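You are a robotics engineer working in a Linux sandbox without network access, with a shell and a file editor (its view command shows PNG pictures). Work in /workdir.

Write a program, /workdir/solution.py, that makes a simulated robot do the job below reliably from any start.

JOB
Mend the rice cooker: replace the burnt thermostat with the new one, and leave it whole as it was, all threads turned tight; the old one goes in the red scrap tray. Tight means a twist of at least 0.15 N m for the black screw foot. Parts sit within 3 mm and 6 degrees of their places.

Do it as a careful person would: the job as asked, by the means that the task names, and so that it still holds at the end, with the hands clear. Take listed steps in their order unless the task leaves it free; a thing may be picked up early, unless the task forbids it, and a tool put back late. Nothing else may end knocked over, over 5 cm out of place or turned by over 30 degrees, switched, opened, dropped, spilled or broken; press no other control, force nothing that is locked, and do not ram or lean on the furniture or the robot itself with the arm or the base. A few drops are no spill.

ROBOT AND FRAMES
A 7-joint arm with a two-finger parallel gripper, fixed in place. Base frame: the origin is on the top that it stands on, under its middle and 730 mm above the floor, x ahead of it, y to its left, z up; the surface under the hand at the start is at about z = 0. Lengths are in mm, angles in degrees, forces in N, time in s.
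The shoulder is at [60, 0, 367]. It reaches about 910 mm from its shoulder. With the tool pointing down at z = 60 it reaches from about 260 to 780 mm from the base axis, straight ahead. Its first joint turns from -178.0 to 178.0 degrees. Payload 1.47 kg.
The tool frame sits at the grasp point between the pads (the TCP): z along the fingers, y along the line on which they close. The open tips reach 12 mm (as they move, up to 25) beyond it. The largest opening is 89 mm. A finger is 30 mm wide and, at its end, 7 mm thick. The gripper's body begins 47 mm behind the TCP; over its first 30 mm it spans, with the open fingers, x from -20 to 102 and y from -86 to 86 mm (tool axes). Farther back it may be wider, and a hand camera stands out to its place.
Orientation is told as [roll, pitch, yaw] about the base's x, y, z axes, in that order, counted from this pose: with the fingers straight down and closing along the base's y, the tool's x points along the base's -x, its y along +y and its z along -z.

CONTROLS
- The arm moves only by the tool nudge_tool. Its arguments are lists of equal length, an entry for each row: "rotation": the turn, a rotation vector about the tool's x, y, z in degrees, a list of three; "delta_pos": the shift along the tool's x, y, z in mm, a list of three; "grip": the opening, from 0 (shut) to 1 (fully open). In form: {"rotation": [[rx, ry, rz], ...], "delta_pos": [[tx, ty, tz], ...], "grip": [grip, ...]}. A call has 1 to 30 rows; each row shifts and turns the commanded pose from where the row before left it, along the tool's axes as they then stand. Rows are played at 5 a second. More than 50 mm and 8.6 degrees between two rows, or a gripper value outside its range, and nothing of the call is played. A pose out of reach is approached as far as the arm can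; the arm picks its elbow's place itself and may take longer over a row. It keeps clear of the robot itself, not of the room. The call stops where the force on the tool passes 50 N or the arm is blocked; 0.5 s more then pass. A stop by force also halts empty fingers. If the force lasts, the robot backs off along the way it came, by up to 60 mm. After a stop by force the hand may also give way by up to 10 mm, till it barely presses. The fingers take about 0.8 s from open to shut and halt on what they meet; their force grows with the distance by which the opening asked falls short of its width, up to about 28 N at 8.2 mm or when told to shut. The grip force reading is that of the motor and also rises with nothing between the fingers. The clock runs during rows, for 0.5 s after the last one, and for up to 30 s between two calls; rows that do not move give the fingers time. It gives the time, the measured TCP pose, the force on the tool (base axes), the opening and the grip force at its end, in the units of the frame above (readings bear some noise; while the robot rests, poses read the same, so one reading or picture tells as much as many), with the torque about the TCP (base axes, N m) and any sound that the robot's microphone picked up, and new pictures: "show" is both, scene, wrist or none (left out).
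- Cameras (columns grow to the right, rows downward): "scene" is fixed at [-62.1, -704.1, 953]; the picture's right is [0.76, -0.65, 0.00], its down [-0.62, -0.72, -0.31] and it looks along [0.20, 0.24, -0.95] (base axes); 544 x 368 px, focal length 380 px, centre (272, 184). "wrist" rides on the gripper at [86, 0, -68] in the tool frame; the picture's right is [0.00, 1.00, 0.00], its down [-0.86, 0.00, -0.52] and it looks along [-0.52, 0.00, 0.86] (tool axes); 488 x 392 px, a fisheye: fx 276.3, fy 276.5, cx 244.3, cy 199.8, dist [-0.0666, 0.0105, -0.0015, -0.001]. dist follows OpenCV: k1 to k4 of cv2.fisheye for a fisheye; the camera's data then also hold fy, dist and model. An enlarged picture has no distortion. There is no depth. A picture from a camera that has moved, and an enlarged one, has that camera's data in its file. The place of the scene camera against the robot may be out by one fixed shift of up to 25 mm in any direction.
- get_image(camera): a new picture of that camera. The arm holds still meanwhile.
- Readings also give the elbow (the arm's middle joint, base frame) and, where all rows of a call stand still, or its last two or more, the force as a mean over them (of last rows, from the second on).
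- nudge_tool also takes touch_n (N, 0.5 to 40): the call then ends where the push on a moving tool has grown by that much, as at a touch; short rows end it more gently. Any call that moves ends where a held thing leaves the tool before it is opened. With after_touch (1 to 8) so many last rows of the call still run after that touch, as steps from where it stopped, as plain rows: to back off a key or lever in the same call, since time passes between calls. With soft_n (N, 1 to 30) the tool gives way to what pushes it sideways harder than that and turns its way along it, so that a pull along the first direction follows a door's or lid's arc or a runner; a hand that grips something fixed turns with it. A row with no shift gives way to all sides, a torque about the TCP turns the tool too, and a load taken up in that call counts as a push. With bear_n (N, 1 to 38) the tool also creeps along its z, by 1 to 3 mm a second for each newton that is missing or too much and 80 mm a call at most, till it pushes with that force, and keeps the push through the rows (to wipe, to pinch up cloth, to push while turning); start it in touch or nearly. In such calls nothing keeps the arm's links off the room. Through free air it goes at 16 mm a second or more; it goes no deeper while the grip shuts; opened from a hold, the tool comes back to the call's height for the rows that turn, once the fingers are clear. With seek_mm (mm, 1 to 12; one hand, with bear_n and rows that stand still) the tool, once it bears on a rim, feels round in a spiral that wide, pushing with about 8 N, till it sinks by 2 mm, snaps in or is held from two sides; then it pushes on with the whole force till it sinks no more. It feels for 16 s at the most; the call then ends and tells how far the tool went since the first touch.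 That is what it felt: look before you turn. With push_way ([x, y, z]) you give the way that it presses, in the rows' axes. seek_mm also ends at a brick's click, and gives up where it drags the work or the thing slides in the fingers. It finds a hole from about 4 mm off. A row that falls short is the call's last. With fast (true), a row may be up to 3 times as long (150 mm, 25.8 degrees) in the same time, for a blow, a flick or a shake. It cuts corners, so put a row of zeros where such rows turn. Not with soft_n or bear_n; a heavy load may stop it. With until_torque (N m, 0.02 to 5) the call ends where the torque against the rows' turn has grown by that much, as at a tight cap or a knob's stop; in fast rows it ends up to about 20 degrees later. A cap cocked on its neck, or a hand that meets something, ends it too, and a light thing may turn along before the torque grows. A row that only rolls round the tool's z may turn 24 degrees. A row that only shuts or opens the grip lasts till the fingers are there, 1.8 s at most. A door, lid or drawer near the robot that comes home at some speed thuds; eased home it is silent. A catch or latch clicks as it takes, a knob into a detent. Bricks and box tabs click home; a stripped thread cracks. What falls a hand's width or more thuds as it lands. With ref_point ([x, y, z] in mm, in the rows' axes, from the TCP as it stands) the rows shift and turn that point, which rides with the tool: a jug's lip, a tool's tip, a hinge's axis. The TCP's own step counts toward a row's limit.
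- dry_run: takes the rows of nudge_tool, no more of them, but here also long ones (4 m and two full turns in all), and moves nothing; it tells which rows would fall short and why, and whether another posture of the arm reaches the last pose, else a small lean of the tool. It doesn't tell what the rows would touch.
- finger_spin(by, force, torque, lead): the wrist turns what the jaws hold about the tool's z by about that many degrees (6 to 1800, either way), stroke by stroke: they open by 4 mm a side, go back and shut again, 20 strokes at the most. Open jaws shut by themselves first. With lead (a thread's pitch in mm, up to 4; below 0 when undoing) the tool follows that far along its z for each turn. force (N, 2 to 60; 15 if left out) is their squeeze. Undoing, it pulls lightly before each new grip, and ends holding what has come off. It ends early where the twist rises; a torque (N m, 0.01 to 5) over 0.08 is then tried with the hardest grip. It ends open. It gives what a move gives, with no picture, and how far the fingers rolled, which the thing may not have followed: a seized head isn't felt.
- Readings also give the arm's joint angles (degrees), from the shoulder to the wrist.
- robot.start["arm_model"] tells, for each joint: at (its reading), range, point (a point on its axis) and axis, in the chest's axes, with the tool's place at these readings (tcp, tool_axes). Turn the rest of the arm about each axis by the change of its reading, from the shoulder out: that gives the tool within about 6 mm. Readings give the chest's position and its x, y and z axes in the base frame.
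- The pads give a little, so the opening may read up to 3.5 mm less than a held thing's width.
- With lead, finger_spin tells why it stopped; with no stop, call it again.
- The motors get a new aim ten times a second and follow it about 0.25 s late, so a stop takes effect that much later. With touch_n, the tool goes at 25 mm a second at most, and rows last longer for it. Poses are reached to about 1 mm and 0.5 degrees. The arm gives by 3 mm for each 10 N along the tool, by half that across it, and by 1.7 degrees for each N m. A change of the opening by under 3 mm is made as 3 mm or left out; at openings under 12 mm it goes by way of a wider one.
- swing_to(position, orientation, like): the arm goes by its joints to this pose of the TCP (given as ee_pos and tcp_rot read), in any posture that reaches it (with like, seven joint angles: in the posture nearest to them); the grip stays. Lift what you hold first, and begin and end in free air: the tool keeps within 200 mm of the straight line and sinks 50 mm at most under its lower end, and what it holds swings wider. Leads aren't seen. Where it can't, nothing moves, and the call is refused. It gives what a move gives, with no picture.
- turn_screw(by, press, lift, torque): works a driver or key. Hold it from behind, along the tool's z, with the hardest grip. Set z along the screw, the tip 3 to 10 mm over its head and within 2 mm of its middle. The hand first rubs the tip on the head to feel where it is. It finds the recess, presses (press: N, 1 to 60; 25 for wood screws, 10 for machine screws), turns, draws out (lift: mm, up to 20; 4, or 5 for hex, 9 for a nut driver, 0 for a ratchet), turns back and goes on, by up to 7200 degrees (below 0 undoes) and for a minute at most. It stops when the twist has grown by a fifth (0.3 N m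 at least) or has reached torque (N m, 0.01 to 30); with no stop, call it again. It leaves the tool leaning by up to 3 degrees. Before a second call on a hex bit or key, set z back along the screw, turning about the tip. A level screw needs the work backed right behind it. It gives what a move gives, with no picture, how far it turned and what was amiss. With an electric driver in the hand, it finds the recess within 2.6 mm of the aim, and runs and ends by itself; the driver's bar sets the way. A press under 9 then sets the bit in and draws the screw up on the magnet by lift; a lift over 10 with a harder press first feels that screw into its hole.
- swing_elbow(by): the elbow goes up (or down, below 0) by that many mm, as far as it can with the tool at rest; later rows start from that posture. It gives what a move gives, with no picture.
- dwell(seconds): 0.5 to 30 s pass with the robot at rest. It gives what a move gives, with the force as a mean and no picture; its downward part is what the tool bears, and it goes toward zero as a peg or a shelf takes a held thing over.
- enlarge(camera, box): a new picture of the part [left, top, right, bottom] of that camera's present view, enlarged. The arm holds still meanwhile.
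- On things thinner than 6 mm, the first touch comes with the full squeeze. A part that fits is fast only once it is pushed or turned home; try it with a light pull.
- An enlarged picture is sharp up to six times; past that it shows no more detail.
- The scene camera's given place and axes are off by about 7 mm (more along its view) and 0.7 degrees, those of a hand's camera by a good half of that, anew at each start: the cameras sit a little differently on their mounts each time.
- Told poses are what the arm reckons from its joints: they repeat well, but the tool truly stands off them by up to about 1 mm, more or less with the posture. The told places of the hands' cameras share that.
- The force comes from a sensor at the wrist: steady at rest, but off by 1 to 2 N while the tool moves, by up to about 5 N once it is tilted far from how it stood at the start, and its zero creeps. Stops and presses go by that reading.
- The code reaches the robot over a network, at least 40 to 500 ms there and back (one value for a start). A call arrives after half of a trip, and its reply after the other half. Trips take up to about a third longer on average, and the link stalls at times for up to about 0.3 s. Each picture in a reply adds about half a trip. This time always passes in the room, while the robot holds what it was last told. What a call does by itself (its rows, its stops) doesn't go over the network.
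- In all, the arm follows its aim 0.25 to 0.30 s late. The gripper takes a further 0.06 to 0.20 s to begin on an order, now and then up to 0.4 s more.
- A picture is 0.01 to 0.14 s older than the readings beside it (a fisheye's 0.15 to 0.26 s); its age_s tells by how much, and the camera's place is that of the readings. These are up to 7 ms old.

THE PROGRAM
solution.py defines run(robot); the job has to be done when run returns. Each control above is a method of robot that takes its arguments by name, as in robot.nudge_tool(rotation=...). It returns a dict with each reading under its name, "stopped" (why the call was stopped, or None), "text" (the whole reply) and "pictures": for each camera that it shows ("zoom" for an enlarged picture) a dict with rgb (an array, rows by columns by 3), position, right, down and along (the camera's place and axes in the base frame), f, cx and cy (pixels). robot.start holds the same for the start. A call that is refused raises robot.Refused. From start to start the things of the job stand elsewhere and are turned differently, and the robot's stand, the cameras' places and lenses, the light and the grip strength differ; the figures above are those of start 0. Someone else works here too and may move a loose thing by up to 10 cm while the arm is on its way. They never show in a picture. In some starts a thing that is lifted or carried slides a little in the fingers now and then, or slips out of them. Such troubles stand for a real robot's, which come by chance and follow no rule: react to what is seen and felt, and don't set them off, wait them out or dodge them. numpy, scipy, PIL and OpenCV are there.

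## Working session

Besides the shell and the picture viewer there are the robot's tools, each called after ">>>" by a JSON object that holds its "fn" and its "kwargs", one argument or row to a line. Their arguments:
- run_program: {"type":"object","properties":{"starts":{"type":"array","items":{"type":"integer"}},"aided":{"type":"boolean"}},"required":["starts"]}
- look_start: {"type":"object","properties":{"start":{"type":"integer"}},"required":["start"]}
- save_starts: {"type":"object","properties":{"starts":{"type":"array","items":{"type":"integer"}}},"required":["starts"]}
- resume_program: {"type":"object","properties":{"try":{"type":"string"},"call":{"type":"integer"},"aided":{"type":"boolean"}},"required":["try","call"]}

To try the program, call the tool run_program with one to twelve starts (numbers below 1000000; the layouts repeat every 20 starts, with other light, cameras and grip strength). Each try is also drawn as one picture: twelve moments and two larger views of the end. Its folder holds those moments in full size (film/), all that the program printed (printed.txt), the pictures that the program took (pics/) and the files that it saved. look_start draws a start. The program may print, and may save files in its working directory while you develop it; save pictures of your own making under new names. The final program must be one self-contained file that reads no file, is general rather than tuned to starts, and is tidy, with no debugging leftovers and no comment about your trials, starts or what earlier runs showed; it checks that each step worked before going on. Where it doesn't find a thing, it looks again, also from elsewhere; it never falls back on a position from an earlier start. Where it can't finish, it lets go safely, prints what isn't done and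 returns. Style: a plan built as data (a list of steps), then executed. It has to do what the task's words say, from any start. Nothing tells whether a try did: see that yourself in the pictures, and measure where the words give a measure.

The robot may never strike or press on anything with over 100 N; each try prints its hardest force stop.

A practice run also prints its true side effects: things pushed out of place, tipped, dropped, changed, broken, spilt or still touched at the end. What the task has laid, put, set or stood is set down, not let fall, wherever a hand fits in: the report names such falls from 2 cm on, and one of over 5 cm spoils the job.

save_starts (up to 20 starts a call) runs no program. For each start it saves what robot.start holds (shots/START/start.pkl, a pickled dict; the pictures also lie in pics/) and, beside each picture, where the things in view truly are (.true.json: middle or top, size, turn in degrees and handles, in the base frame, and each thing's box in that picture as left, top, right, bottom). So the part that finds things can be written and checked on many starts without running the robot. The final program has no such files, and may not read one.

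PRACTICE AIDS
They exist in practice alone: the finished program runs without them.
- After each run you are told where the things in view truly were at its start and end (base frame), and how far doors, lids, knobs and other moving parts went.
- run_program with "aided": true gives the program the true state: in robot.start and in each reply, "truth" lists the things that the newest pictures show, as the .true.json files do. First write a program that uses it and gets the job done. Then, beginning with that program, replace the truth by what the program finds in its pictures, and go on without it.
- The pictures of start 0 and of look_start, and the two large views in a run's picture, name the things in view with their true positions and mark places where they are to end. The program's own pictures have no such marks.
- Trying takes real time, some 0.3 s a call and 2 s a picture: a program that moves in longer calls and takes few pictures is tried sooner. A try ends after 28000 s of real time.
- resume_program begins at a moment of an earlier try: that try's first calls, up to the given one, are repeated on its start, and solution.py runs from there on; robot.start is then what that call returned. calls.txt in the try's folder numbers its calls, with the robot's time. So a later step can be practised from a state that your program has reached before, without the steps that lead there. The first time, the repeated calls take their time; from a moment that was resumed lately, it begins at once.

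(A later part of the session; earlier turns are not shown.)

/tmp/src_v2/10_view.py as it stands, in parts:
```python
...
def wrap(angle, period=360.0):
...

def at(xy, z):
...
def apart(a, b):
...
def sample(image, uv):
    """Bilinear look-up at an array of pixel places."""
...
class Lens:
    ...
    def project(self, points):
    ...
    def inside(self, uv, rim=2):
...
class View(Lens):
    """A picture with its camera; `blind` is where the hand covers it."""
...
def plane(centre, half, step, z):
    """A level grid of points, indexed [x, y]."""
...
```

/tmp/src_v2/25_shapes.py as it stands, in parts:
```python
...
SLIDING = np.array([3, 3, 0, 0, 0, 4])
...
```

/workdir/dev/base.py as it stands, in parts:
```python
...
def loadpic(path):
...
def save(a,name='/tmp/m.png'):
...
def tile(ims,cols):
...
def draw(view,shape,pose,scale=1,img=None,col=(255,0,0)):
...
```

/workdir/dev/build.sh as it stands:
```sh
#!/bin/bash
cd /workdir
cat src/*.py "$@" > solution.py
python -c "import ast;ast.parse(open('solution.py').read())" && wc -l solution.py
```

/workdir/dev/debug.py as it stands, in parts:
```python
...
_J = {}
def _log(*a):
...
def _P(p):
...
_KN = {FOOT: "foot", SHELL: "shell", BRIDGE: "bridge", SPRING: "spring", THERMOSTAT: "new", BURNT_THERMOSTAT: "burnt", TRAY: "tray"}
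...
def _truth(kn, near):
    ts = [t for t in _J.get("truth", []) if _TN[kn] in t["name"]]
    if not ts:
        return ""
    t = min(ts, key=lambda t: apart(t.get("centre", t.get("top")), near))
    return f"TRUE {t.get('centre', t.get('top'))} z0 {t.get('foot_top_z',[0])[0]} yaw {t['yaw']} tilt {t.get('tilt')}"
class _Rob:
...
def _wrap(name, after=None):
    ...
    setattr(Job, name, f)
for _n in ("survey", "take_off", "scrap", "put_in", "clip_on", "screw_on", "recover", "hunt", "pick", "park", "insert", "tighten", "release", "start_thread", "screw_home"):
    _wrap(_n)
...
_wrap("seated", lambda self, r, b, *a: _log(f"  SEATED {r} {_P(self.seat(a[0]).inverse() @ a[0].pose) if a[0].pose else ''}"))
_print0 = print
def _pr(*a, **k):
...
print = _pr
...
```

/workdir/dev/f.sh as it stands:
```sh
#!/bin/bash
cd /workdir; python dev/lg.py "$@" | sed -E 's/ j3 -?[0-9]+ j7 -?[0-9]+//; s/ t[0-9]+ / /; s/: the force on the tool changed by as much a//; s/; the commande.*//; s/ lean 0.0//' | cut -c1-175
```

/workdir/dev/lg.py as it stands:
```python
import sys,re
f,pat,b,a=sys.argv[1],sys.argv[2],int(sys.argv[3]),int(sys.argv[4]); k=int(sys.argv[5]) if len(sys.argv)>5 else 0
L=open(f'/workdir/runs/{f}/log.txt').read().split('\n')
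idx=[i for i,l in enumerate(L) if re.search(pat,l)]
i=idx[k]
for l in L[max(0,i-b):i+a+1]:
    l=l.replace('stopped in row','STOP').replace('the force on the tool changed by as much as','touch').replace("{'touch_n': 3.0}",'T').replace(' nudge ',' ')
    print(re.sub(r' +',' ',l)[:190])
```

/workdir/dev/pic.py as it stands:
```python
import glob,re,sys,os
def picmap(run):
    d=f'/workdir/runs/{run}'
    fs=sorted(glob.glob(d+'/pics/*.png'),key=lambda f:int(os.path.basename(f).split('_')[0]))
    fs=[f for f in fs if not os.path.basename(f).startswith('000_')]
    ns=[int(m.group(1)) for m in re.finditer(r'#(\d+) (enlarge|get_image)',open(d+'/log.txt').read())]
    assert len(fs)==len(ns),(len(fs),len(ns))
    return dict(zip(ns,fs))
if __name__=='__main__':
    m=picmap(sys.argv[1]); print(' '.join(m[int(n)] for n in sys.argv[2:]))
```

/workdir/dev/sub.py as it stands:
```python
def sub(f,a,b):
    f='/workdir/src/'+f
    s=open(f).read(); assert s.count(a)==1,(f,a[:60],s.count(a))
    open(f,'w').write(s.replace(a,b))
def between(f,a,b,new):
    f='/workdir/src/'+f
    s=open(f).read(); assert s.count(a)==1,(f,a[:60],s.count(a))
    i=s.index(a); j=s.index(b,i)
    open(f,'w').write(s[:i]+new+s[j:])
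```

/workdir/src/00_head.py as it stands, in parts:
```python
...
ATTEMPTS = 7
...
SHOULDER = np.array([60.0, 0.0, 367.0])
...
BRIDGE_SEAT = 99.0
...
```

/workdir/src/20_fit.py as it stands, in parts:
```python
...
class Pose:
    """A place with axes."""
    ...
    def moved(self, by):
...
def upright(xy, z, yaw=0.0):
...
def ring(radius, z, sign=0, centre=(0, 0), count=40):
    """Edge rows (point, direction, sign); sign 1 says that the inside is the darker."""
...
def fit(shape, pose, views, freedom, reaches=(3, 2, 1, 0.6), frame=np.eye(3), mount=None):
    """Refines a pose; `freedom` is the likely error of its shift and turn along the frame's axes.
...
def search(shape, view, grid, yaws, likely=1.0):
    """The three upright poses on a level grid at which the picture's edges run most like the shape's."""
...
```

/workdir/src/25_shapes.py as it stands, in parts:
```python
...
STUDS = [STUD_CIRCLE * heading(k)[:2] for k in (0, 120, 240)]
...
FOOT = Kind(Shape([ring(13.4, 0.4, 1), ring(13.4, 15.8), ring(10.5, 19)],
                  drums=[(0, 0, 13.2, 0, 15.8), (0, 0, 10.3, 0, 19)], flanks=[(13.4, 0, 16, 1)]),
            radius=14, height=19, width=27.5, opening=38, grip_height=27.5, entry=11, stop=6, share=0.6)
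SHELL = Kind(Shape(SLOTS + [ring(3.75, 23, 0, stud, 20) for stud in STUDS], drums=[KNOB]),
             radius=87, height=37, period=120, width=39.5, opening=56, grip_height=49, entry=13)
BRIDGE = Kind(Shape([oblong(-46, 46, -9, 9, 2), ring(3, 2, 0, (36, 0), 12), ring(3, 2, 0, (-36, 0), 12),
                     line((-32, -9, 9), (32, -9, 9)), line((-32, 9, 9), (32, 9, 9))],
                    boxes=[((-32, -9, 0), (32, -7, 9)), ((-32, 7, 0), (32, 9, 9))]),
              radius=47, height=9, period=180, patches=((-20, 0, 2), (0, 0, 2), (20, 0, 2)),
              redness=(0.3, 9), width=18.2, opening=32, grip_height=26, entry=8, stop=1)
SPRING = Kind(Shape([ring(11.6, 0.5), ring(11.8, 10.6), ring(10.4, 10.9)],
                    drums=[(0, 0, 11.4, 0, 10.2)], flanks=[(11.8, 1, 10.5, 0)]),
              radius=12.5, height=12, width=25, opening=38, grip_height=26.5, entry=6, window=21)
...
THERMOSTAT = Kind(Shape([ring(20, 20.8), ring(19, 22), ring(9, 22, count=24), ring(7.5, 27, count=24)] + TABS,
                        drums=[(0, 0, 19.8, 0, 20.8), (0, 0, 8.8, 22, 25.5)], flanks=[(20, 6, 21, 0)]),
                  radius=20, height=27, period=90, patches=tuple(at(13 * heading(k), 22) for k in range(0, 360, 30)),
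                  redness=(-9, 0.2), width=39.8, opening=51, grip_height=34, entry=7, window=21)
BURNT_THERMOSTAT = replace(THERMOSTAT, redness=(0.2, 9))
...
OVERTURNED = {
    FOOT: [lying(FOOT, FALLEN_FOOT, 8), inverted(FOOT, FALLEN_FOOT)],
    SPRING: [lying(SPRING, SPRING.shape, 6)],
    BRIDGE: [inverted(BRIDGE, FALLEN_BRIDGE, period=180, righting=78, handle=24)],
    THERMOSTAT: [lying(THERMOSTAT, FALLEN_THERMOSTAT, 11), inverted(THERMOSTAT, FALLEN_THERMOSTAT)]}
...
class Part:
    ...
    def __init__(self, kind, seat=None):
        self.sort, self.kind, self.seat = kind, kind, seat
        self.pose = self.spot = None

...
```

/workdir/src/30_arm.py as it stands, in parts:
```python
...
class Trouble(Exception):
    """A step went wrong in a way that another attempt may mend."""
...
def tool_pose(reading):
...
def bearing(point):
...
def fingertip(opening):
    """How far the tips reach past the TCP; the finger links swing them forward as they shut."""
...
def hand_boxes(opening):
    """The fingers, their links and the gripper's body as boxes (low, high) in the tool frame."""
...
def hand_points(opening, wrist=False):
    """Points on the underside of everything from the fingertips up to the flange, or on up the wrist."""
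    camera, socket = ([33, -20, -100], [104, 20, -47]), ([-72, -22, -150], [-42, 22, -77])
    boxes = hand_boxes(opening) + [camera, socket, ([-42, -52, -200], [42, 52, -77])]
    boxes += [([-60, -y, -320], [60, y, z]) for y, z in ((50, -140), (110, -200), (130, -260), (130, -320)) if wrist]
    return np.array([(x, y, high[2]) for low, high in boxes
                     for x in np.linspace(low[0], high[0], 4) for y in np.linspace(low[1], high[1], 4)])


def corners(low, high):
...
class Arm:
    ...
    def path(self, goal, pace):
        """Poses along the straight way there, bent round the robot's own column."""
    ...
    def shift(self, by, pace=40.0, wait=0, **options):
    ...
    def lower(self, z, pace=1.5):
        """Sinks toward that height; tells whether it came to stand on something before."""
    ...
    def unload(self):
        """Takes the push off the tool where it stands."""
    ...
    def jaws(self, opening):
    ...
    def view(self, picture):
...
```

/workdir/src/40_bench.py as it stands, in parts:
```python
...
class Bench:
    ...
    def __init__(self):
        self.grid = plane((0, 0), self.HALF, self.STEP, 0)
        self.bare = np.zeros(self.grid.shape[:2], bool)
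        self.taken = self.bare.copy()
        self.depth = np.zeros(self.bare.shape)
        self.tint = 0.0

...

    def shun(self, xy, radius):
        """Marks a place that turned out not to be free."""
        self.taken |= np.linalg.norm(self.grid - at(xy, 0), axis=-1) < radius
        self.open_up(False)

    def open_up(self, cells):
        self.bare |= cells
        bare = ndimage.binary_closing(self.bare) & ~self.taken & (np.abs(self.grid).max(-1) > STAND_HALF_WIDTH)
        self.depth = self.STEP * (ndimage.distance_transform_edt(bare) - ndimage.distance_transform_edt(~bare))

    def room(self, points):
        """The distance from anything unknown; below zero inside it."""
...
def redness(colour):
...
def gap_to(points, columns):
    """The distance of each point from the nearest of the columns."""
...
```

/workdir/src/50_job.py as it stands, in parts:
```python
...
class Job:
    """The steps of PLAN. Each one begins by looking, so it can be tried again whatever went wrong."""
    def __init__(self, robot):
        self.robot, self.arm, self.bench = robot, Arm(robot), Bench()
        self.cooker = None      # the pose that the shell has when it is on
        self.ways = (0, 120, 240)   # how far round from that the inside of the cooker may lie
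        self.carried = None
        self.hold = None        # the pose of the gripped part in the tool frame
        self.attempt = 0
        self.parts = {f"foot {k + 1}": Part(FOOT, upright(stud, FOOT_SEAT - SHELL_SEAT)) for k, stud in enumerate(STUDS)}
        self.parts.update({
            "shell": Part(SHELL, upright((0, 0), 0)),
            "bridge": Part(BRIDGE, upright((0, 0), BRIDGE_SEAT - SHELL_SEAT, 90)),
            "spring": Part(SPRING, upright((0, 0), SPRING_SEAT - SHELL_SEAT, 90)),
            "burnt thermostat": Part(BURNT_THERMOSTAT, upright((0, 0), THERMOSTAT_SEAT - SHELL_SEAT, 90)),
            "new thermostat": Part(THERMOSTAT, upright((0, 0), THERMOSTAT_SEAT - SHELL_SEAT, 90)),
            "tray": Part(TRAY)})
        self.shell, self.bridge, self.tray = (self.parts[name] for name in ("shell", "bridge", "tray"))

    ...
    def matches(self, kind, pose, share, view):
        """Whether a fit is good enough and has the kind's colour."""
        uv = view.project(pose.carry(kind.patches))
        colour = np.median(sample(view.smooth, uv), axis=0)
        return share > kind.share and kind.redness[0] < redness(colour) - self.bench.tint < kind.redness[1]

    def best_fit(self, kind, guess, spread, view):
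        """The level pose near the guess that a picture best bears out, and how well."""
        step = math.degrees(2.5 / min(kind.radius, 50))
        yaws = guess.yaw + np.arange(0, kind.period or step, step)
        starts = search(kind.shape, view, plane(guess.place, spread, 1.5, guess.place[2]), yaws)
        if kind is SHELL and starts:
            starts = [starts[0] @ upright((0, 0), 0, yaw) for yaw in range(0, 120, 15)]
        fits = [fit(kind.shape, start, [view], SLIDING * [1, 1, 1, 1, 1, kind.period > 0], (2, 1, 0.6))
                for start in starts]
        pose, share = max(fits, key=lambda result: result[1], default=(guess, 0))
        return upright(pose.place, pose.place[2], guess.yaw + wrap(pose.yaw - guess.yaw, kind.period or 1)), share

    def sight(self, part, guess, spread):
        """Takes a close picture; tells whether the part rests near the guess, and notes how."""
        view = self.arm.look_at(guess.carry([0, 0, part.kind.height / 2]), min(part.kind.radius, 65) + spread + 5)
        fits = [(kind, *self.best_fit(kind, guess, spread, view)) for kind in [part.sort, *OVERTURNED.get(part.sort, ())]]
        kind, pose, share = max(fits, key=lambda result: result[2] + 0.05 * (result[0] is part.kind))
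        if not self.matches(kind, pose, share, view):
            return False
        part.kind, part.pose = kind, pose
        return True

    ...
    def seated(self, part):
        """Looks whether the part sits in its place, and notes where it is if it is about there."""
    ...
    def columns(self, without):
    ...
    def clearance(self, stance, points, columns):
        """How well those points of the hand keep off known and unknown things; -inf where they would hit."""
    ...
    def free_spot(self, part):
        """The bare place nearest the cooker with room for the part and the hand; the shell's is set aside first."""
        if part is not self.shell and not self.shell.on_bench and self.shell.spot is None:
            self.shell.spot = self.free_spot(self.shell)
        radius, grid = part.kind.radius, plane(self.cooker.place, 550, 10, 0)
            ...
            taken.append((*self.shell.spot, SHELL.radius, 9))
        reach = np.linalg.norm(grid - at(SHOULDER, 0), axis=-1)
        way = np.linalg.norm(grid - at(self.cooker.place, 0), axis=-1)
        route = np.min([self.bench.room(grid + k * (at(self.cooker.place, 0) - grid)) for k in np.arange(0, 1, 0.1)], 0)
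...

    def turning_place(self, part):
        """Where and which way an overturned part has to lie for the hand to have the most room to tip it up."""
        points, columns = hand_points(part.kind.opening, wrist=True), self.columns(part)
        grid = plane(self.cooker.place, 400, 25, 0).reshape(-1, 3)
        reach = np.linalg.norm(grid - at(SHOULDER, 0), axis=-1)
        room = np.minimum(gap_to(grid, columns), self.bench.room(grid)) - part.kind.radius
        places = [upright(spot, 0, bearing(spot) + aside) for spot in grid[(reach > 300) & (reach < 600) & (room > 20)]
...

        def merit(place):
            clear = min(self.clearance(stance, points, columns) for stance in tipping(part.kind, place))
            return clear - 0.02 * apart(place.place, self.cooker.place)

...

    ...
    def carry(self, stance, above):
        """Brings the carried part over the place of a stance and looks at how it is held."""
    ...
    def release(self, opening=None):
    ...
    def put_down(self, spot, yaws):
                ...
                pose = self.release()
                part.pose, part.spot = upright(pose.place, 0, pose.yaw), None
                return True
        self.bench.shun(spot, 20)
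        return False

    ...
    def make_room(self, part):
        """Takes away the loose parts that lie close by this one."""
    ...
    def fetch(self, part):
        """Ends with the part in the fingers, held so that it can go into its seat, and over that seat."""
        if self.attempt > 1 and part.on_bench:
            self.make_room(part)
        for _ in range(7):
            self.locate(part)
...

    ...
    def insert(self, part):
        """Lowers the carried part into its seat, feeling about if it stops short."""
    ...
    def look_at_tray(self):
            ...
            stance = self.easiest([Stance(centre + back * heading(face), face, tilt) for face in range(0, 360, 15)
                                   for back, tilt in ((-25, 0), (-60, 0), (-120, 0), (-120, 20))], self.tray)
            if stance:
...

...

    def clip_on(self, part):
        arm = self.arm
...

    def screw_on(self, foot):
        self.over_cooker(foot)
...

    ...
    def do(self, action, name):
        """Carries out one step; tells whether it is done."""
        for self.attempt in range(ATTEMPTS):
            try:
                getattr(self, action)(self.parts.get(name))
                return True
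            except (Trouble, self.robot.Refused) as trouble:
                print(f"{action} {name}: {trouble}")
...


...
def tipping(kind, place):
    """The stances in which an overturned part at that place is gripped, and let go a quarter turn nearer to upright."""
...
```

```bash
cd /workdir; python - <<'E'
exec(open('/workdir/dev/sub.py').read())
f='40_bench.py'
sub(f,'''        self.taken = self.bare.copy()
''','')
between(f,'    def shun(','    def open_up','')
sub(f,' & ~self.taken &',' &')
f='50_job.py'
sub(f,'''        self.bench.shun(spot, 20)
''','''        self.snags.append((*spot[:2], 35, 9))
''')
sub(f,'''        self.attempt = 0
''','''        self.shell_spot = None
        self.snags = []         # spots that looked free and weren't
        self.attempt = 0
''')
between(f,'        if part is not self.shell and not self.shell.on_bench','        reach = np.linalg.norm(grid - at(SHOULDER, 0), axis=-1)\n        way','''        radius, grid, taken = part.kind.radius, plane(self.cooker.place, 550, 10, 0), self.columns(part) + self.snags
        if part is not self.shell and not self.shell.on_bench:
            if self.shell_spot is None:
                self.shell_spot = self.free_spot(self.shell)
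            taken.append((*self.shell_spot, SHELL.radius, 9))
''')
sub(f,'''                part.pose, part.spot = upright(pose.place, 0, pose.yaw), None
''','''                part.pose = upright(pose.place, 0, pose.yaw)
''')
sub(f,'''        points, columns = hand_points(part.kind.opening, wrist=True), self.columns(part)
''','''        hands, columns = [hand_points(part.kind.opening, wrist) for wrist in (False, True)], self.columns(part)
''')
sub(f,'gap_to(grid, columns), self.bench.room(grid))','gap_to(grid, columns + self.snags), self.bench.room(grid))')
sub(f,'''clear = min(self.clearance(stance, points, columns) for stance in tipping(part.kind, place))''','''clear = min(self.clearance(stance, hand, columns) for stance, hand in zip(tipping(part.kind, place), hands))''')
sub(f,'''        if self.attempt > 1 and part.on_bench:
            self.make_room(part)
''','')
sub(f,'''            try:
                getattr(self, action)(self.parts.get(name))
''','''            try:
                if self.attempt > 1 and part and part.on_bench:
                    self.make_room(part)
                getattr(self, action)(part)
''')
sub(f,'''        for self.attempt in range(ATTEMPTS):
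''','''        part = self.parts.get(name)
        for self.attempt in range(ATTEMPTS):
''')
sub('25_shapes.py','self.pose = self.spot = None','self.pose = None')
sub('30_arm.py','((50, -140), (110, -200), (130, -260), (130, -320))','((50, -140), (90, -200), (110, -260), (90, -320))')

# debug harness
p='/workdir/dev/debug.py'; s=open(p).read()
s=s.replace('''_TN = {''','''for _k, _vs in OVERTURNED.items():
    for _v in _vs:
        if _k is not BURNT_THERMOSTAT:
            _KN[_v] = _KN[_k] + ("-lying" if _v.period == 360 else "-inv")
_TN = {''')
s=s.replace('if _TN[kn] in t["name"]]','if _TN[kn.split("-")[0]] in t["name"] or "-" in kn and kn[:3] == "new" and "thermo" in t["name"]]')
s=s.replace('"start_thread", "screw_home"):','"start_thread", "screw_home", "turn_over", "make_room"):')
s=s.replace('''_print0 = print''','''_wrap("turning_place", lambda self, r, b, *a: _log(f"  TURNPLACE {_P(r)} roll {wrap(bearing(r.place) - r.yaw):.0f} clear", [round(self.clearance(st, hand_points(a[0].kind.opening, w), self.columns(a[0]))) for st, w in zip(tipping(a[0].kind, r), (0, 1))]))
_wrap("best_fit", lambda self, r, b, *a: _J.setdefault("bf", []).append(f"{_KN[a[0]]} {r[1]:.2f}"))
_wrap("sight", lambda self, r, b, *a: _log("      alts", *_J.pop("bf")) if a[0].sort in OVERTURNED else _J.pop("bf"))
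_STATES = []
_do0 = Job.do
def _do(self, action, name):
    if self.cooker is not None:
        pp = lambda p: None if p is None else (p.place, p.axes)
        _STATES.append(dict(n=_J.get("n"), step=(action, name), mount=self.arm.mount, cooker=pp(self.cooker), ways=self.ways, bare=np.packbits(self.bench.bare), tint=self.bench.tint,
            parts={k: (_KN[p.kind], pp(p.pose), pp(p.seat)) for k, p in self.parts.items()}))
        _pk.dump(_STATES, open("states.pkl", "wb"))
    return _do0(self, action, name)
Job.do = _do
def _restore(robot, st):
    r = _Rob(robot)
    r.start = r.nudge_tool(rotation=[[0, 0, 0]], delta_pos=[[0, 0, 0]], grip=[robot.start.get("grip_width", 60) / 88.7], show="wrist")
    job = Job(r); up = lambda p: None if p is None else Pose(*p)
    job.arm.opening = r.start["grip_width"]
    job.arm.mount, job.cooker, job.ways, job.bench.tint = st["mount"], up(st["cooker"]), st["ways"], st["tint"]
    job.bench.open_up(np.unpackbits(st["bare"])[:job.bench.bare.size].reshape(job.bench.bare.shape) > 0)
    for k, (kn, pose, seat) in st["parts"].items():
        p = job.parts[k]; p.pose, p.seat = up(pose), up(seat); p.kind = {v: q for q, v in _KN.items()}[kn]
    return job
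_print0 = print''')
open(p,'w').write(s)
E
cat > /tmp/t1.py <<'E'
exec(open('/workdir/dev/base.py').read())
sys.path.insert(0,'/workdir/dev')
import os
ims=[]
KS={'bridge':BRIDGE,'spring':SPRING,'thermostat':THERMOSTAT,'foot':FOOT}
for run in ('015_start103','016_start104'):
    D=pickle.load(open(f'/workdir/runs/{run}/drops.pkl','rb'))
    fs=sorted(glob.glob(f'/workdir/runs/{run}/pics/*zoom.png'))[1:]
    for d,f in zip(D,fs):
        T=Pose(*d['tool']); v=View(loadpic(f),d['mount'],[T.carry(corners(*b)) for b in hand_boxes(d['width'])])
        k=KS[d['name'].split()[-1]]; t=d['truth']
        if t is None: continue
        g=upright(np.array(t['centre'])+[3,-2,0],0,0)
        res=[(kk,*Job.best_fit(None,kk,g,15,v)) for kk in [k]+OVERTURNED[k]]
        print(d['name'],t['tilt'],[(round(s,2),round(apart(p.place,t['centre']),1)) for kk,p,s in res])
        kk,p,s=max(res,key=lambda r:r[2]); ims.append(cv2.resize(draw(v,kk.shape,p),(320,320)))
save(tile(ims,6))
E
python /tmp/t1.py
```

```text
coil spring 180 [(0.78, 1.0), (0.6, 3.1)]
coil spring 180 [(0.83, 1.4), (0.65, 1.5)]
coil spring 180 [(0.87, 1.4), (0.62, 3.7)]
coil spring 180 [(0.79, 0.9), (0.65, 2.8)]
new thermostat 180 [(0.53, 1.9), (0.32, 7.1), (0.88, 0.4)]
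new thermostat 180 [(0.47, 3.7), (0.33, 4.4), (0.7, 0.6)]
new thermostat 180 [(0.49, 3.6), (0.29, 6.1), (0.8, 0.5)]
new thermostat 180 [(0.45, 3.2), (0.39, 5.8), (0.75, 0.5)]
black screw foot 180 [(0.55, 0.5), (0.38, 8.9), (0.96, 0.6)]
black screw foot 180 [(0.57, 11.6), (0.54, 1.5), (0.92, 0.6)]
black screw foot 180 [(0.5, 1.3), (0.47, 7.0), (0.88, 0.6)]
black screw foot 180 [(0.49, 1.2), (0.45, 1.7), (0.88, 0.7)]
metal bridge 180 [(0.44, 4.2), (0.74, 4.1)]
metal bridge 180 [(0.48, 9.6), (0.83, 3.5)]
metal bridge 180 [(0.39, 4.5), (0.85, 3.7)]
metal bridge 180 [(0.6, 3.6), (0.87, 3.8)]
coil spring 180 [(0.73, 5.1), (0.7, 3.8)]
coil spring 180 [(0.78, 4.2), (0.71, 4.3)]
coil spring 180 [(0.77, 4.6), (0.74, 6.0)]
coil spring 180 [(0.82, 4.3), (0.6, 2.0)]
new thermostat 180 [(0.53, 6.0), (0.26, 7.3), (0.69, 4.6)]
new thermostat 180 [(0.48, 4.8), (0.31, 4.7), (0.58, 3.1)]
new thermostat 180 [(0.5, 5.7), (0.36, 5.2), (0.58, 3.8)]
new thermostat 180 [(0.48, 6.3), (0.36, 7.0), (0.44, 4.3)]
```

View /tmp/m.png

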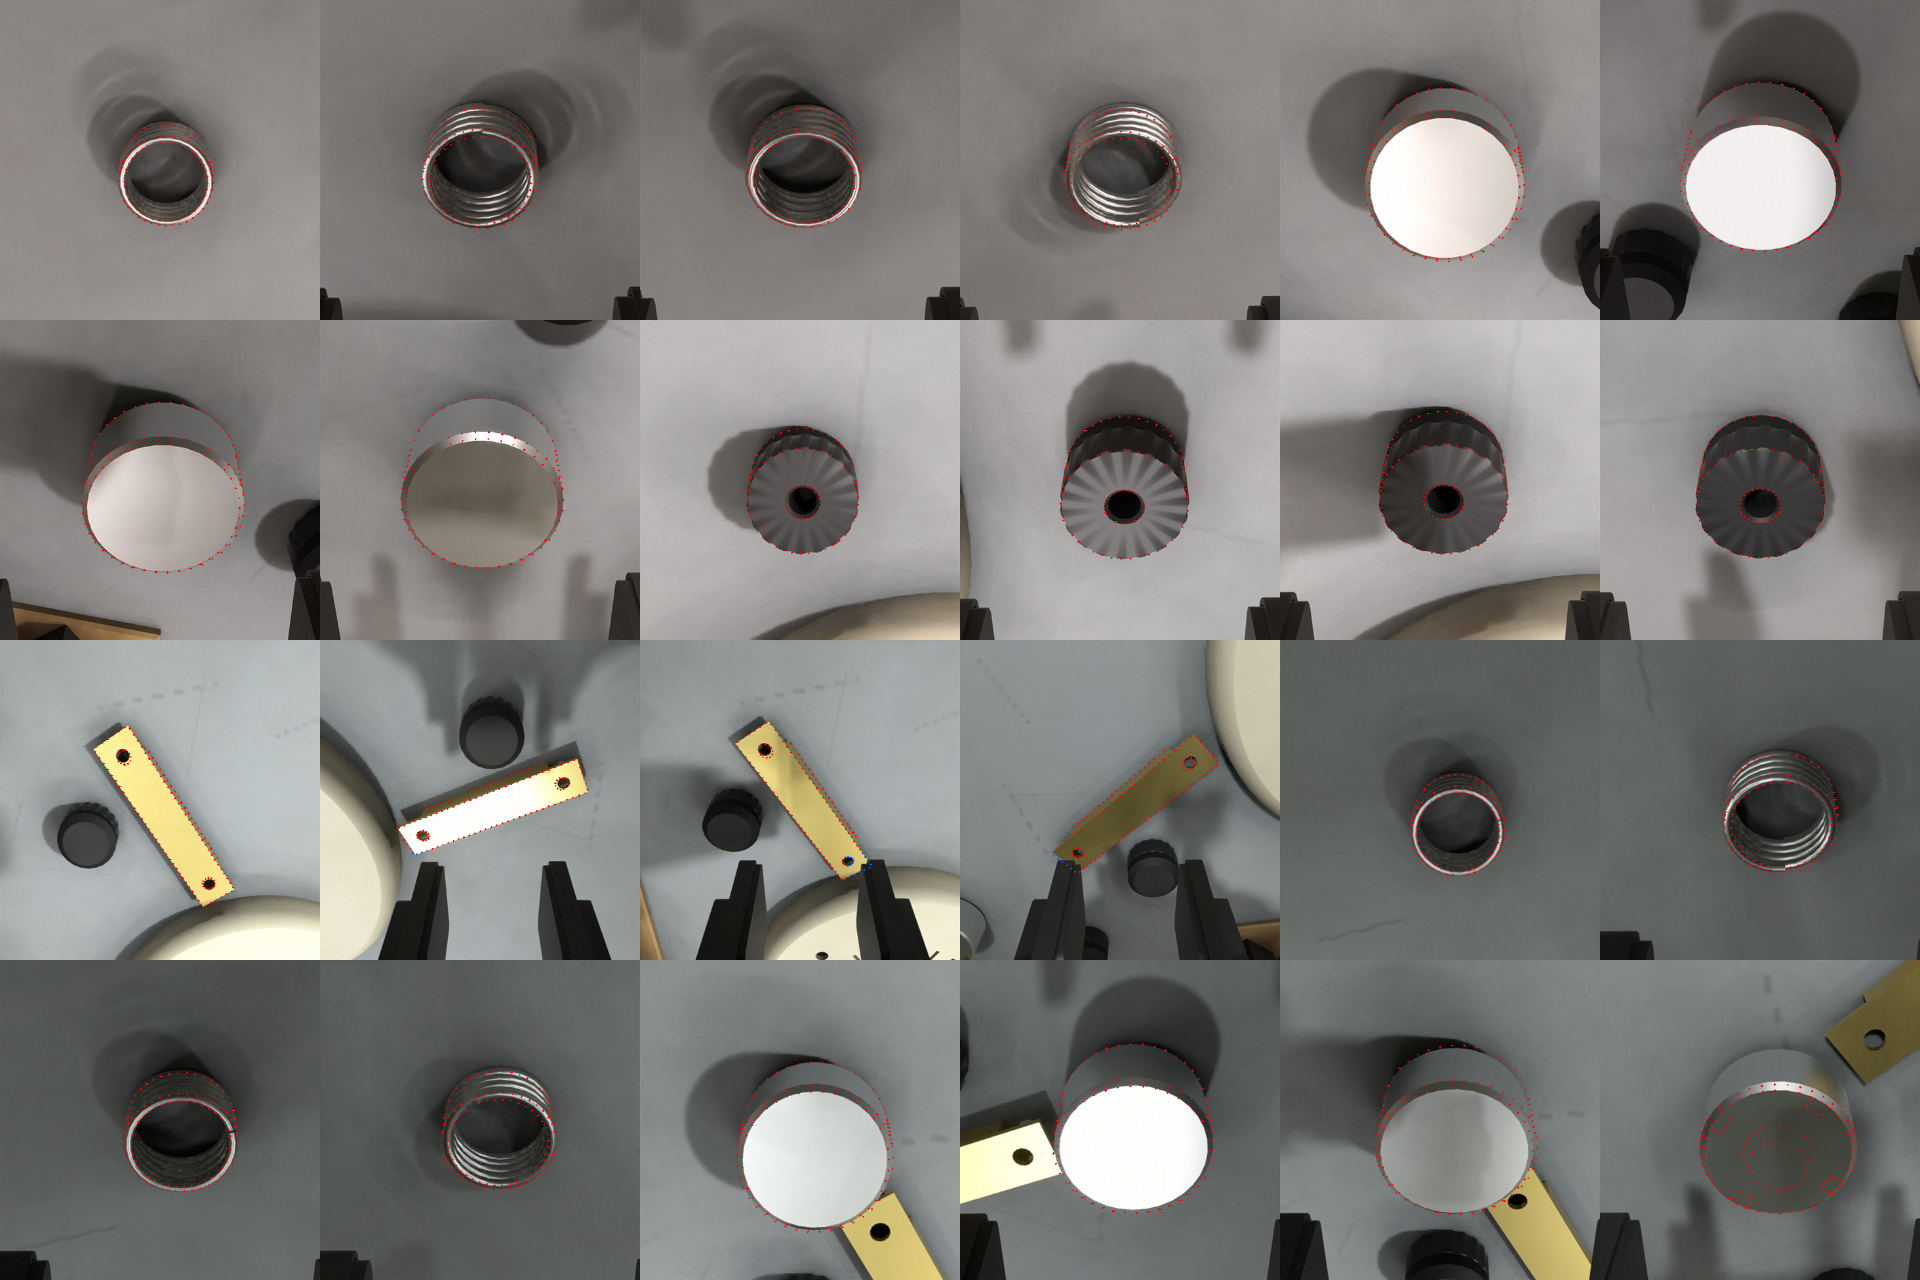

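```bash
cd /workdir; cat > /tmp/t2.py <<'E'
exec(open('/workdir/dev/base.py').read())
sys.path.insert(0,'/workdir/dev')
from pic import picmap
def cases(runs,who,kind):
    for run in runs:
        F=pickle.load(open(f'/workdir/runs/{run}/fits.pkl','rb')); pm=picmap(run)
        for f in F:
            if f['who']==who and f['kind']==kind:
                d=loadpic(pm[f['n']]); 
                yield run,f,d
ims=[]
for run,f,d in cases([f'014_start{s}' for s in range(100,112)],'sight','shell'):
    if not f['ok']: continue
    v=View(d,f['mount']); p=Pose(f['place'],f['axes'])
    t=[t for t in f['truth'] if 'shell' in t['name']][0]
    err=wrap(p.yaw-t['yaw']-90,120)
    sh=[fit(SHELL.shape,p@upright((0,0),0,y),[v],SLIDING,(2,1,.6))[1] for y in range(0,120,15)]
    print(run,f['n'],round(err),np.round(sh,2))
    if abs(err)>5 or len(ims)<1: ims.append(draw(v,SHELL.shape,p,1.5))
save(tile(ims,3))
E
python /tmp/t2.py
```

```text
014_start100 477 0 [0.83 0.75 0.73 0.74 0.73 0.73 0.73 0.72]
014_start101 427 0 [0.87 0.77 0.76 0.76 0.77 0.76 0.76 0.76]
014_start102 413 0 [0.88 0.75 0.77 0.74 0.75 0.75 0.77 0.75]
014_start103 406 0 [0.88 0.78 0.76 0.75 0.77 0.76 0.76 0.77]
014_start104 392 0 [0.87 0.76 0.75 0.76 0.76 0.75 0.75 0.76]
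014_start105 394 0 [0.85 0.76 0.75 0.76 0.75 0.74 0.75 0.77]
014_start105 411 30 [0.8  0.77 0.76 0.77 0.77 0.76 0.89 0.77]
014_start105 416 0 [0.86 0.78 0.76 0.76 0.76 0.76 0.77 0.77]
014_start106 407 -1 [0.9  0.76 0.76 0.77 0.76 0.77 0.76 0.78]
014_start107 406 0 [0.85 0.74 0.75 0.75 0.74 0.74 0.75 0.76]
014_start108 406 0 [0.86 0.69 0.7  0.7  0.71 0.71 0.69 0.7 ]
014_start108 411 0 [0.91 0.8  0.76 0.75 0.76 0.77 0.77 0.77]
014_start109 398 0 [0.88 0.77 0.76 0.76 0.75 0.75 0.76 0.76]
014_start110 412 44 [0.75 0.75 0.78 0.75 0.75 0.8  0.75 0.76]
014_start110 471 -1 [0.84 0.75 0.75 0.75 0.76 0.77 0.77 0.76]
014_start111 433 0 [0.87 0.76 0.77 0.77 0.76 0.77 0.77 0.77]
```

View /tmp/m.png

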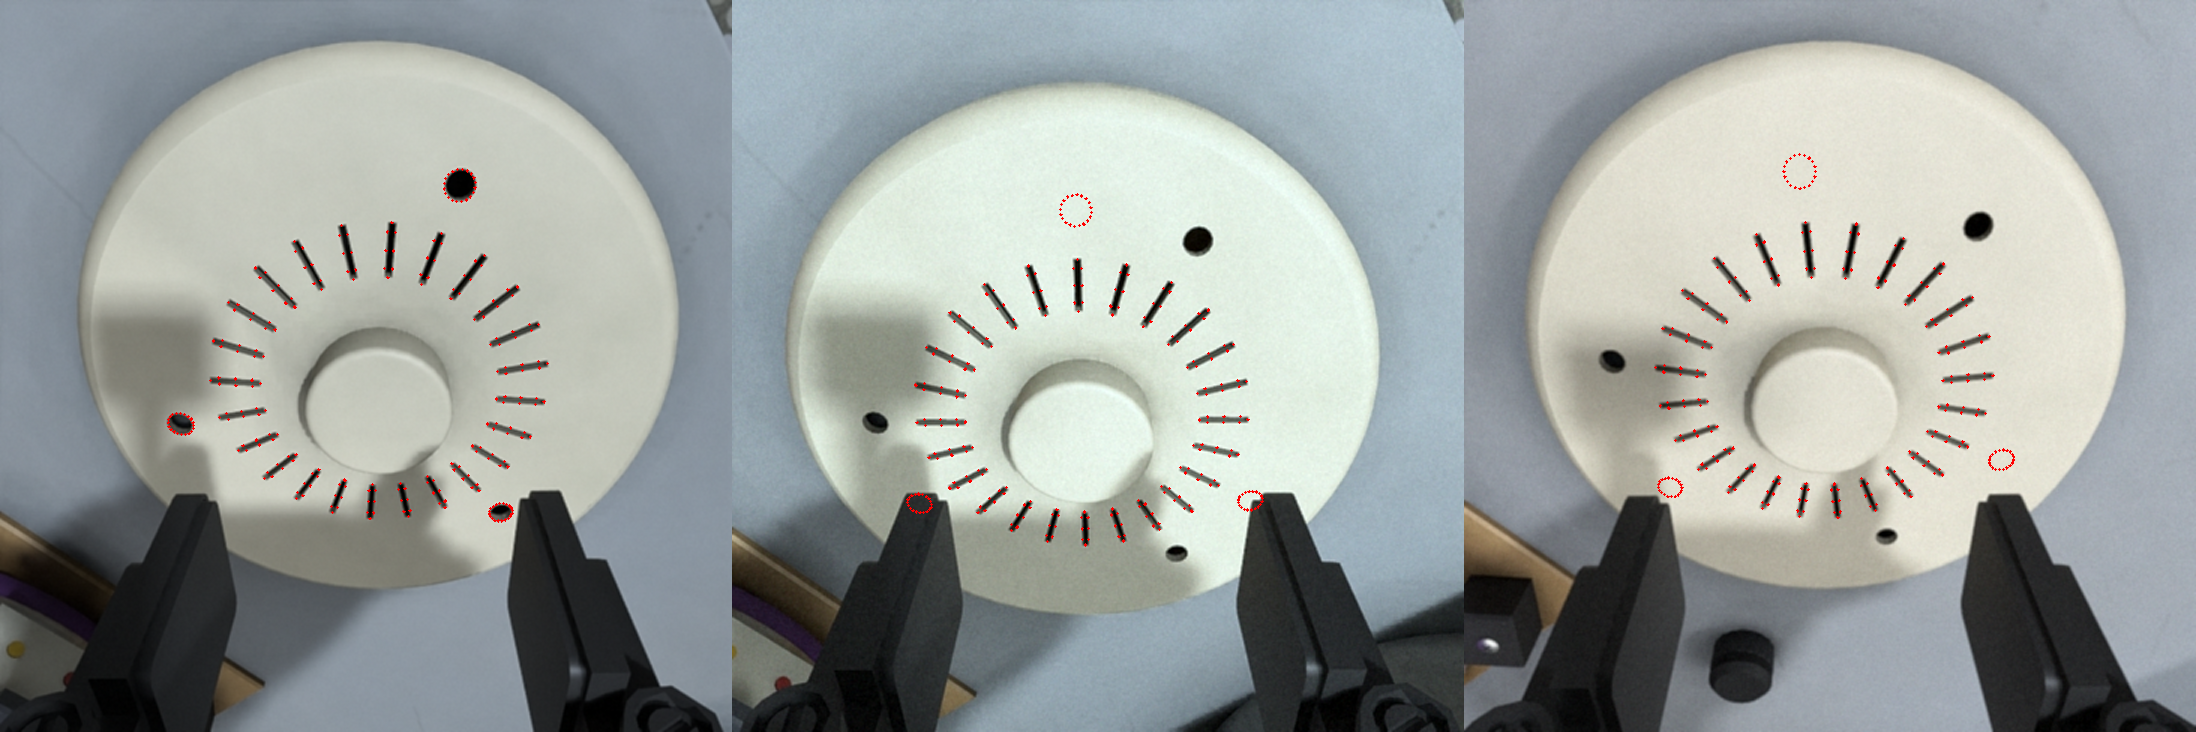

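```bash
cd /workdir; python - <<'E'
exec(open('/workdir/dev/sub.py').read())
f='50_job.py'
between(f,'    def best_fit(self','    def sight(','')
sub(f,'*self.best_fit(kind, guess, spread, view))','*best_fit(kind, guess, spread, view))')
s=open('/workdir/src/25_shapes.py').read()
s+='''

def hole_contrast(pose, view):
    """How much darker than their surroundings a picture is where a loose shell's three holes should be."""
    tones = [sample(view.tone, view.project(pose.carry([at(stud, 23), *ring(6.5, 23, 0, stud, 8)[:, :3]]))).mean(-1)
             for stud in STUDS]
    return sum(max(0, tone[1:].min() - tone[0]) for tone in tones)


def best_fit(kind, guess, spread, view):
    """The level pose near the guess that a picture best bears out, and the share of edges that it does."""
    def refine(start):
        return fit(kind.shape, start, [view], SLIDING * [1, 1, 1, 1, 1, kind.period > 0], (2, 1, 0.6))

    step = math.degrees(2.5 / min(kind.radius, 50))
    yaws = guess.yaw + np.arange(0, kind.period or step, step)
    starts = search(kind.shape, view, plane(guess.place, spread, 1.5, guess.place[2]), yaws)
    pose, share = max(map(refine, starts), key=lambda result: result[1], default=(guess, 0))
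    if kind is SHELL:
        phases = [pose @ upright((0, 0), 0, yaw) for yaw in range(0, 120, 15)]
        pose, share = refine(max(phases, key=lambda phase: hole_contrast(phase, view)))
    return upright(pose.place, pose.place[2], guess.yaw + wrap(pose.yaw - guess.yaw, kind.period or 1)), share
'''
open('/workdir/src/25_shapes.py','w').write(s)
p='/workdir/dev/debug.py'; s=open(p).read()
s=s.replace('''_wrap("best_fit", lambda self, r, b, *a: _J.setdefault("bf", []).append(f"{_KN[a[0]]} {r[1]:.2f}"))''','''_bf0 = best_fit
def best_fit(*a):
    r = _bf0(*a)
    _J.setdefault("bf", []).append(f"{_KN[a[0]]} {r[1]:.2f}")
    return r''')
open(p,'w').write(s)
E
cat >> dev/base.py <<'E'
sys.path.insert(0,'/workdir/dev')
from pic import picmap
def cases(runs,who,kind):
    for run in runs:
        F=pickle.load(open(f'/workdir/runs/{run}/fits.pkl','rb')); pm=picmap(run)
        for f in F:
            if f['who']==who and f['kind'].startswith(kind):
                d=loadpic(pm[f['n']])
                if 'tool' in f: T=Pose(*f['tool'])
                else: T=TOOLS(run)[f['n']]
                yield run,f,View(d,f['mount'],[T.carry(corners(*b)) for b in hand_boxes(f['width'])])
import re,functools
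@functools.cache
def TOOLS(run):
    out={}; T=None
    for l in open(f'/workdir/runs/{run}/log.txt'):
        m=re.match(r'\s+#(\d+) (\w+)',l)
        if not m: continue
        q=re.search(r' p\[(.*?)\] r\[(.*?)\]',l)
        if q: T=tool_pose(dict(ee_pos=[float(x) for x in q[1].split()],tcp_rot=[float(x) for x in q[2].split()]))
        out[int(m[1])]=T
    return out
E
cat > /tmp/t2.py <<'E'
exec(open('/workdir/dev/base.py').read())
R=[f'014_start{s}' for s in range(100,112)]
for run,f,v in cases(R,'sight','shell'):
    if not f['ok']: continue
    p=Pose(f['place'],f['axes']); t=[t for t in f['truth'] if 'shell' in t['name']][0]
    q,s=best_fit(SHELL,p.moved([4,-3,0]),15,v)
    print(run,f['n'],round(wrap(q.yaw-t['yaw']-90,120)),round(s,2),np.round([hole_contrast(q@upright((0,0),0,y),v) for y in range(0,120,15)],1))
for kn,k in (('foot',FOOT),('spring',SPRING),('bridge',BRIDGE),('new',THERMOSTAT),('burnt',BURNT_THERMOSTAT)):
    rows=[]
    for run,f,v in cases(R,'sight',kn):
        if not f['ok'] or (run[-3:]=='102' and f['n']>585): continue
        p=Pose(f['place'],f['axes'])
        rows.append([best_fit(kk,p.moved([4,-3,0]),15,v)[1] for kk in [k]+OVERTURNED[k]])
    rows=np.array(rows); print(kn,len(rows),'own min',rows[:,0].min().round(2),'others max',rows[:,1:].max(0).round(2),'margins',np.sort(rows[:,0]-rows[:,1:].max(1))[:5].round(2))
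E
time python /tmp/t2.py
```

```text
014_start100 477 0 0.84 [22.5  0.   0.   0.   0.   0.   0.   0. ]
014_start101 427 0 0.87 [32.6  0.   0.   0.   0.   0.   0.   0. ]
014_start102 413 0 0.87 [30.4  0.   0.   0.   0.   0.   0.   0. ]
014_start103 406 0 0.88 [31.5  0.   0.   0.   0.   0.   0.   0. ]
014_start104 392 0 0.87 [34.1  0.   0.   0.   0.   0.   0.   0. ]
014_start105 394 0 0.85 [32.4  0.   0.   0.   0.   0.   0.   0. ]
014_start105 411 0 0.89 [27.8  0.   0.   0.   0.   0.   0.   0. ]
014_start105 416 0 0.86 [32.1  0.   0.   0.   0.   0.   0.   0. ]
014_start106 407 -1 0.9 [32.5  0.   0.   0.   0.   0.   0.   0. ]
014_start107 406 0 0.85 [30.  0.  0.  0.  0.  0.  0.  0.]
014_start108 406 0 0.95 [23.  0.  0.  0.  0.  0.  0.  0.]
014_start108 411 0 0.91 [27.8  0.   0.   0.   0.   0.   0.   0. ]
014_start109 398 0 0.88 [32.8  0.   0.   0.   0.   0.   0.   0. ]
014_start110 412 -1 0.79 [29.1  0.   0.   0.   0.   0.   0.   0. ]
014_start110 471 -1 0.86 [26.1  0.   0.   0.   0.   0.   0.   0. ]
014_start111 433 0 0.88 [33.8  0.   0.   0.   0.   0.   0.   0. ]
foot 47 own min 0.81 others max [0.59 0.74] margins [0.11 0.11 0.16 0.17 0.19]
spring 12 own min 0.72 others max [0.81] margins [0.04 0.08 0.08 0.11 0.16]
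bridge 12 own min 0.79 others max [0.78] margins [0.05 0.07 0.08 0.09 0.1 ]
new 28 own min 0.71 others max [0.62 0.77] margins [0.08 0.09 0.13 0.13 0.13]
burnt 23 own min 0.57 others max [0.37 0.61] margins [0.05 0.05 0.06 0.08 0.08]
real	0m45.666s
user	0m43.161s
sys	0m1.230s
```

```bash
cd /workdir; dev/f.sh 014_start101 'SEE sight burnt' 24 0; for s in 100 101 102 103 104 105 106 107 108 109 110 111; do grep -B1 'snap' runs/014_start$s/log.txt | tail -2 | sed -E 's/.*p\[[^ ]+ [^ ]+ ([^ ]+)\].*F\[[^ ]+ [^ ]+ ([^ ]+)\].*g([0-9.]+) .*/z\1 F\2 g\3/' | tr '\n' ' '; python - <<E
import re
L=open('runs/014_start$s/log.txt').read().split('\n'); out=[]
for i,l in enumerate(L):
    if '> tighten' in l:
        ts=[]
        for m in [L[i-1]]+L[i+1:]:
            q=re.search(r'n(\d+) .*Tz(\S+) w\S+ g(\S+)',m)
            if not q or (ts and (q[1]!='1' or float(q[3])<6)): break
            ts.append(q[2][1:] if q[2][0]=='0' else q[2])
        out.append(' '.join(ts))
print(' | '.join(out))
E
done
```

```text
 #316 n5 p[480.9 217.8 115.8] r[-0.1 -0.2 -179.8] F[-0.4 0.7 -0.2] Tz-0.01 w50.8 g0.1 
 #317 n5 p[480.6 218.0 98.3] r[-0.1 -0.2 -179.9] F[-0.1 0.4 -0.1] Tz-0.01 w50.8 g0.1 T 
 #318 n1 p[480.5 218.1 98.2] r[-0.1 -0.2 -179.8] F[-0.0 0.3 0.1] Tz-0.01 w39.6 g27.8 
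 #319 n4 p[480.0 217.6 114.7] r[-0.1 -0.2 -179.8] F[-0.2 0.3 -0.7] Tz-0.02 w39.6 g28.0 
 #320 n2 p[480.3 217.8 190.4] r[0.1 -0.1 -179.9] F[0.0 0.7 -0.4] Tz-0.01 w39.6 g27.7 
 #321 n9 p[707.0 114.4 190.7] r[0.2 0.0 -164.9] F[0.3 0.3 -0.4] Tz-0.01 w39.6 g28.0 
 #322 enlarge [148, 0, 340, 192]
 SEE sight tray #322 share 0.75 red 0.74 ok [816.16 159.40 0.00] yaw -95.4 TRUE [824.0, 143.0, 4.0] z0 0 yaw 174.0 tilt None
 #323 enlarge [172, 199, 310, 337]
 HOLD burnt #323 share 0.62 hold [0.18 0.14 33.51] change [0.11 0.14 -0.48] rot [0.0 0.4 0.2] world [707.24 114.20 157.19] yaw -165.2 lean 0.7 TRUE [706.0, 113.0, 170.0] z0 15
 #324 n4 p[803.7 160.8 181.7] r[0.1 20.2 175.0] F[-0.3 0.1 -0.9] Tz-0.06 w39.6 g28.0 
 #325 n5 p[805.1 160.7 82.3] r[0.1 20.2 175.0] F[-0.1 0.8 -1.0] Tz-0.06 w39.6 g27.8 
 #326 n2 p[805.2 160.6 82.4] r[0.1 20.2 175.0] F[-0.2 0.6 -0.4] Tz-0.06 w39.6 g27.7 
 #327 n8 p[805.3 160.2 53.0] r[0.2 20.1 174.9] F[-0.1 0.2 -1.0] Tz-0.06 w39.6 g27.6 T STOP 8 
 #328 n5 p[805.6 160.7 46.9] r[0.1 20.2 175.0] F[-0.1 0.4 -0.5] Tz-0.06 w39.6 g28.2 T 
 #329 n9 p[805.6 160.6 42.9] r[0.1 20.2 174.9] F[0.2 0.3 0.2] Tz-0.06 w39.6 g27.6 T STOP 6 
 #330 n7 p[805.9 161.1 42.9] r[0.1 20.1 175.0] F[-0.4 0.6 0.4] Tz-0.06 w39.6 g27.7 T STOP 4 
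 > release []
 #331 n1 p[805.8 160.6 42.6] r[0.1 20.1 174.9] F[-0.3 0.2 -0.1] Tz-0.05 w48.4 g0.0 
 #332 n4 p[805.4 160.4 190.0] r[0.1 20.2 175.0] F[0.0 0.5 0.0] Tz-0.07 w48.4 g0.1 
 #333 n6 p[699.5 127.8 190.4] r[0.0 0.1 -165.1] F[-0.9 0.2 -0.2] Tz-0.02 w48.4 g0.1 
 #334 enlarge [147, 0, 339, 192]
 SEE sight tray #334 share 0.76 red 0.95 ok [825.51 151.47 0.00] yaw -6.6 TRUE [825.0, 151.0, 4.0] z0 0 yaw 173.0 tilt None
 #335 enlarge [181, 0, 329, 147]
 SEE sight burnt #335 share 0.70 red 0.46 ok [818.27 160.07 4.00] yaw -7.4 TRUE [817.0, 159.0, 18.0] z0 4.0 yaw -7.0 tilt 0
z126.2 F22.6 g27.4 z125.3 F24.6 g27.5 -0.02 .08 -0.02 .19 .25 .25 .43 | -0.02 .25 .22 .33 | -0.18 .28 .15 .43
z126.5 F15.0 g27.9 z125.6 F15.1 g27.8 -0.09 .36 .54 | -0.22 .01 .37 .44 | -0.04 .28 .12 .35 .47
z126.8 F18.7 g27.5 z125.8 F20.5 g27.8 .01 .05 .19 .06 .16 .3 .33 | -0.09 .24 .3 .27
z126.7 F14.0 g28.0 z126.1 F15.0 g27.6 -0.06 .16 .24 .28 .37 | -0.09 .2 .28 .2 .4 | -0.16 .36 .38
z127.4 F22.3 g28.2 z126.5 F23.6 g27.8 -0.18 .03 .23 .33 | -0.15 .1 .17 .2 .35 | -0.17 .32 .31
z127.6 F12.1 g28.0 z126.8 F13.3 g27.7 -0.07 .05 .09 .08 .21 .13 .22 .38 | -0.07 .16 .14 .18 .18 .45 | -0.24 .42 .49
z126.2 F17.2 g27.2 z125.3 F17.4 g27.7 -0.05 .15 .17 .26 .31 | -0.27 .26 .5 | -0.04 .18 .18 .17 .18 .18 .28 .29
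z126.9 F15.0 g27.7 z126.1 F16.0 g27.4 -0.16 .15 .14 .13 .17 .22 .2 .39 | -0.15 .31 .47 | -0.11 .19 .23 .16 .08 .12 .05 .22 .29 .41
z126.9 F13.0 g27.4 z126.1 F18.8 g28.3 -0.1 .21 .3 .32 | -0.16 .41 .54 | -0.07 .18 .13 .3 .36
z126.9 F22.0 g28.2 z126.0 F23.3 g28.3 -0.18 .42 .38 | -0.06 .08 .25 .32 | -0.21 .18 .38
z126.9 F10.8 g27.6 z126.1 F11.8 g28.0 -0.14 .32 .48 | -0.12 .3 .42 | -0.24 .32 .36
z126.9 F8.5 g28.1 z126.0 F10.3 g28.8 -0.2 .37 .5 | -0.29 .37 .24 | -0.2 .31 .34
```

```bash
cd /workdir; python - <<'E'
exec(open('/workdir/dev/sub.py').read())
f='50_job.py'
sub(f,'((-25, 0), (-60, 0), (-120, 0), (-120, 20))','((-25, 0), (-55, 0), (-110, 20), (-160, 35))')
sub(f,'''        """Whether a fit is good enough and has the kind's colour."""
        uv = view.project(pose.carry(kind.patches))
        colour = np.median(sample(view.smooth, uv), axis=0)
        return share > kind.share and kind.redness[0] < redness(colour) - self.bench.tint < kind.redness[1]
''','''        """Whether a fit is good enough, lies inside the picture and has the kind's colour."""
        uv = view.project(pose.carry(kind.patches))
        red = redness(np.median(sample(view.smooth, uv), axis=0)) - self.bench.tint
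        return share > kind.share and view.inside(uv).mean() > 0.8 and kind.redness[0] < red < kind.redness[1]
''')
sub(f,'result[2] + 0.05 * (result[0] is part.kind))','result[2] + 0.1 * (result[0] is part.sort))')
between(f,'    def clip_on(self','    def screw_on(','''    def press_home(self):
        """Pushes down harder and harder; tells whether there was a click."""
        arm = self.arm
        for _ in range(16):
            if "snap" in arm.heard or arm.push > 38 or arm.shift([0, 0, -1.2], wait=1):
                break
        arm.unload()
        return "snap" in arm.heard

    def clip_on(self, part):
        """Presses the bridge on while holding it; if it slides in the pads first, with the fingertips on its flanges."""
        arm = self.arm
        self.fetch(part)
        arm.heard = ""
        self.insert(part)
        clicked = self.press_home()
        part.pose = self.release()
        if not clicked:
            arm.shift([0, 0, 22])
            arm.jaws(9)
            clicked = arm.lower(BRIDGE_SEAT + fingertip(9)) and self.press_home()
        if not clicked:
            raise Trouble("it didn't click")
        if not self.seated(part):
            raise Trouble("it doesn't sit in its place")

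''')
E
dev/build.sh dev/debug.py
```

```text
1675 solution.py
```

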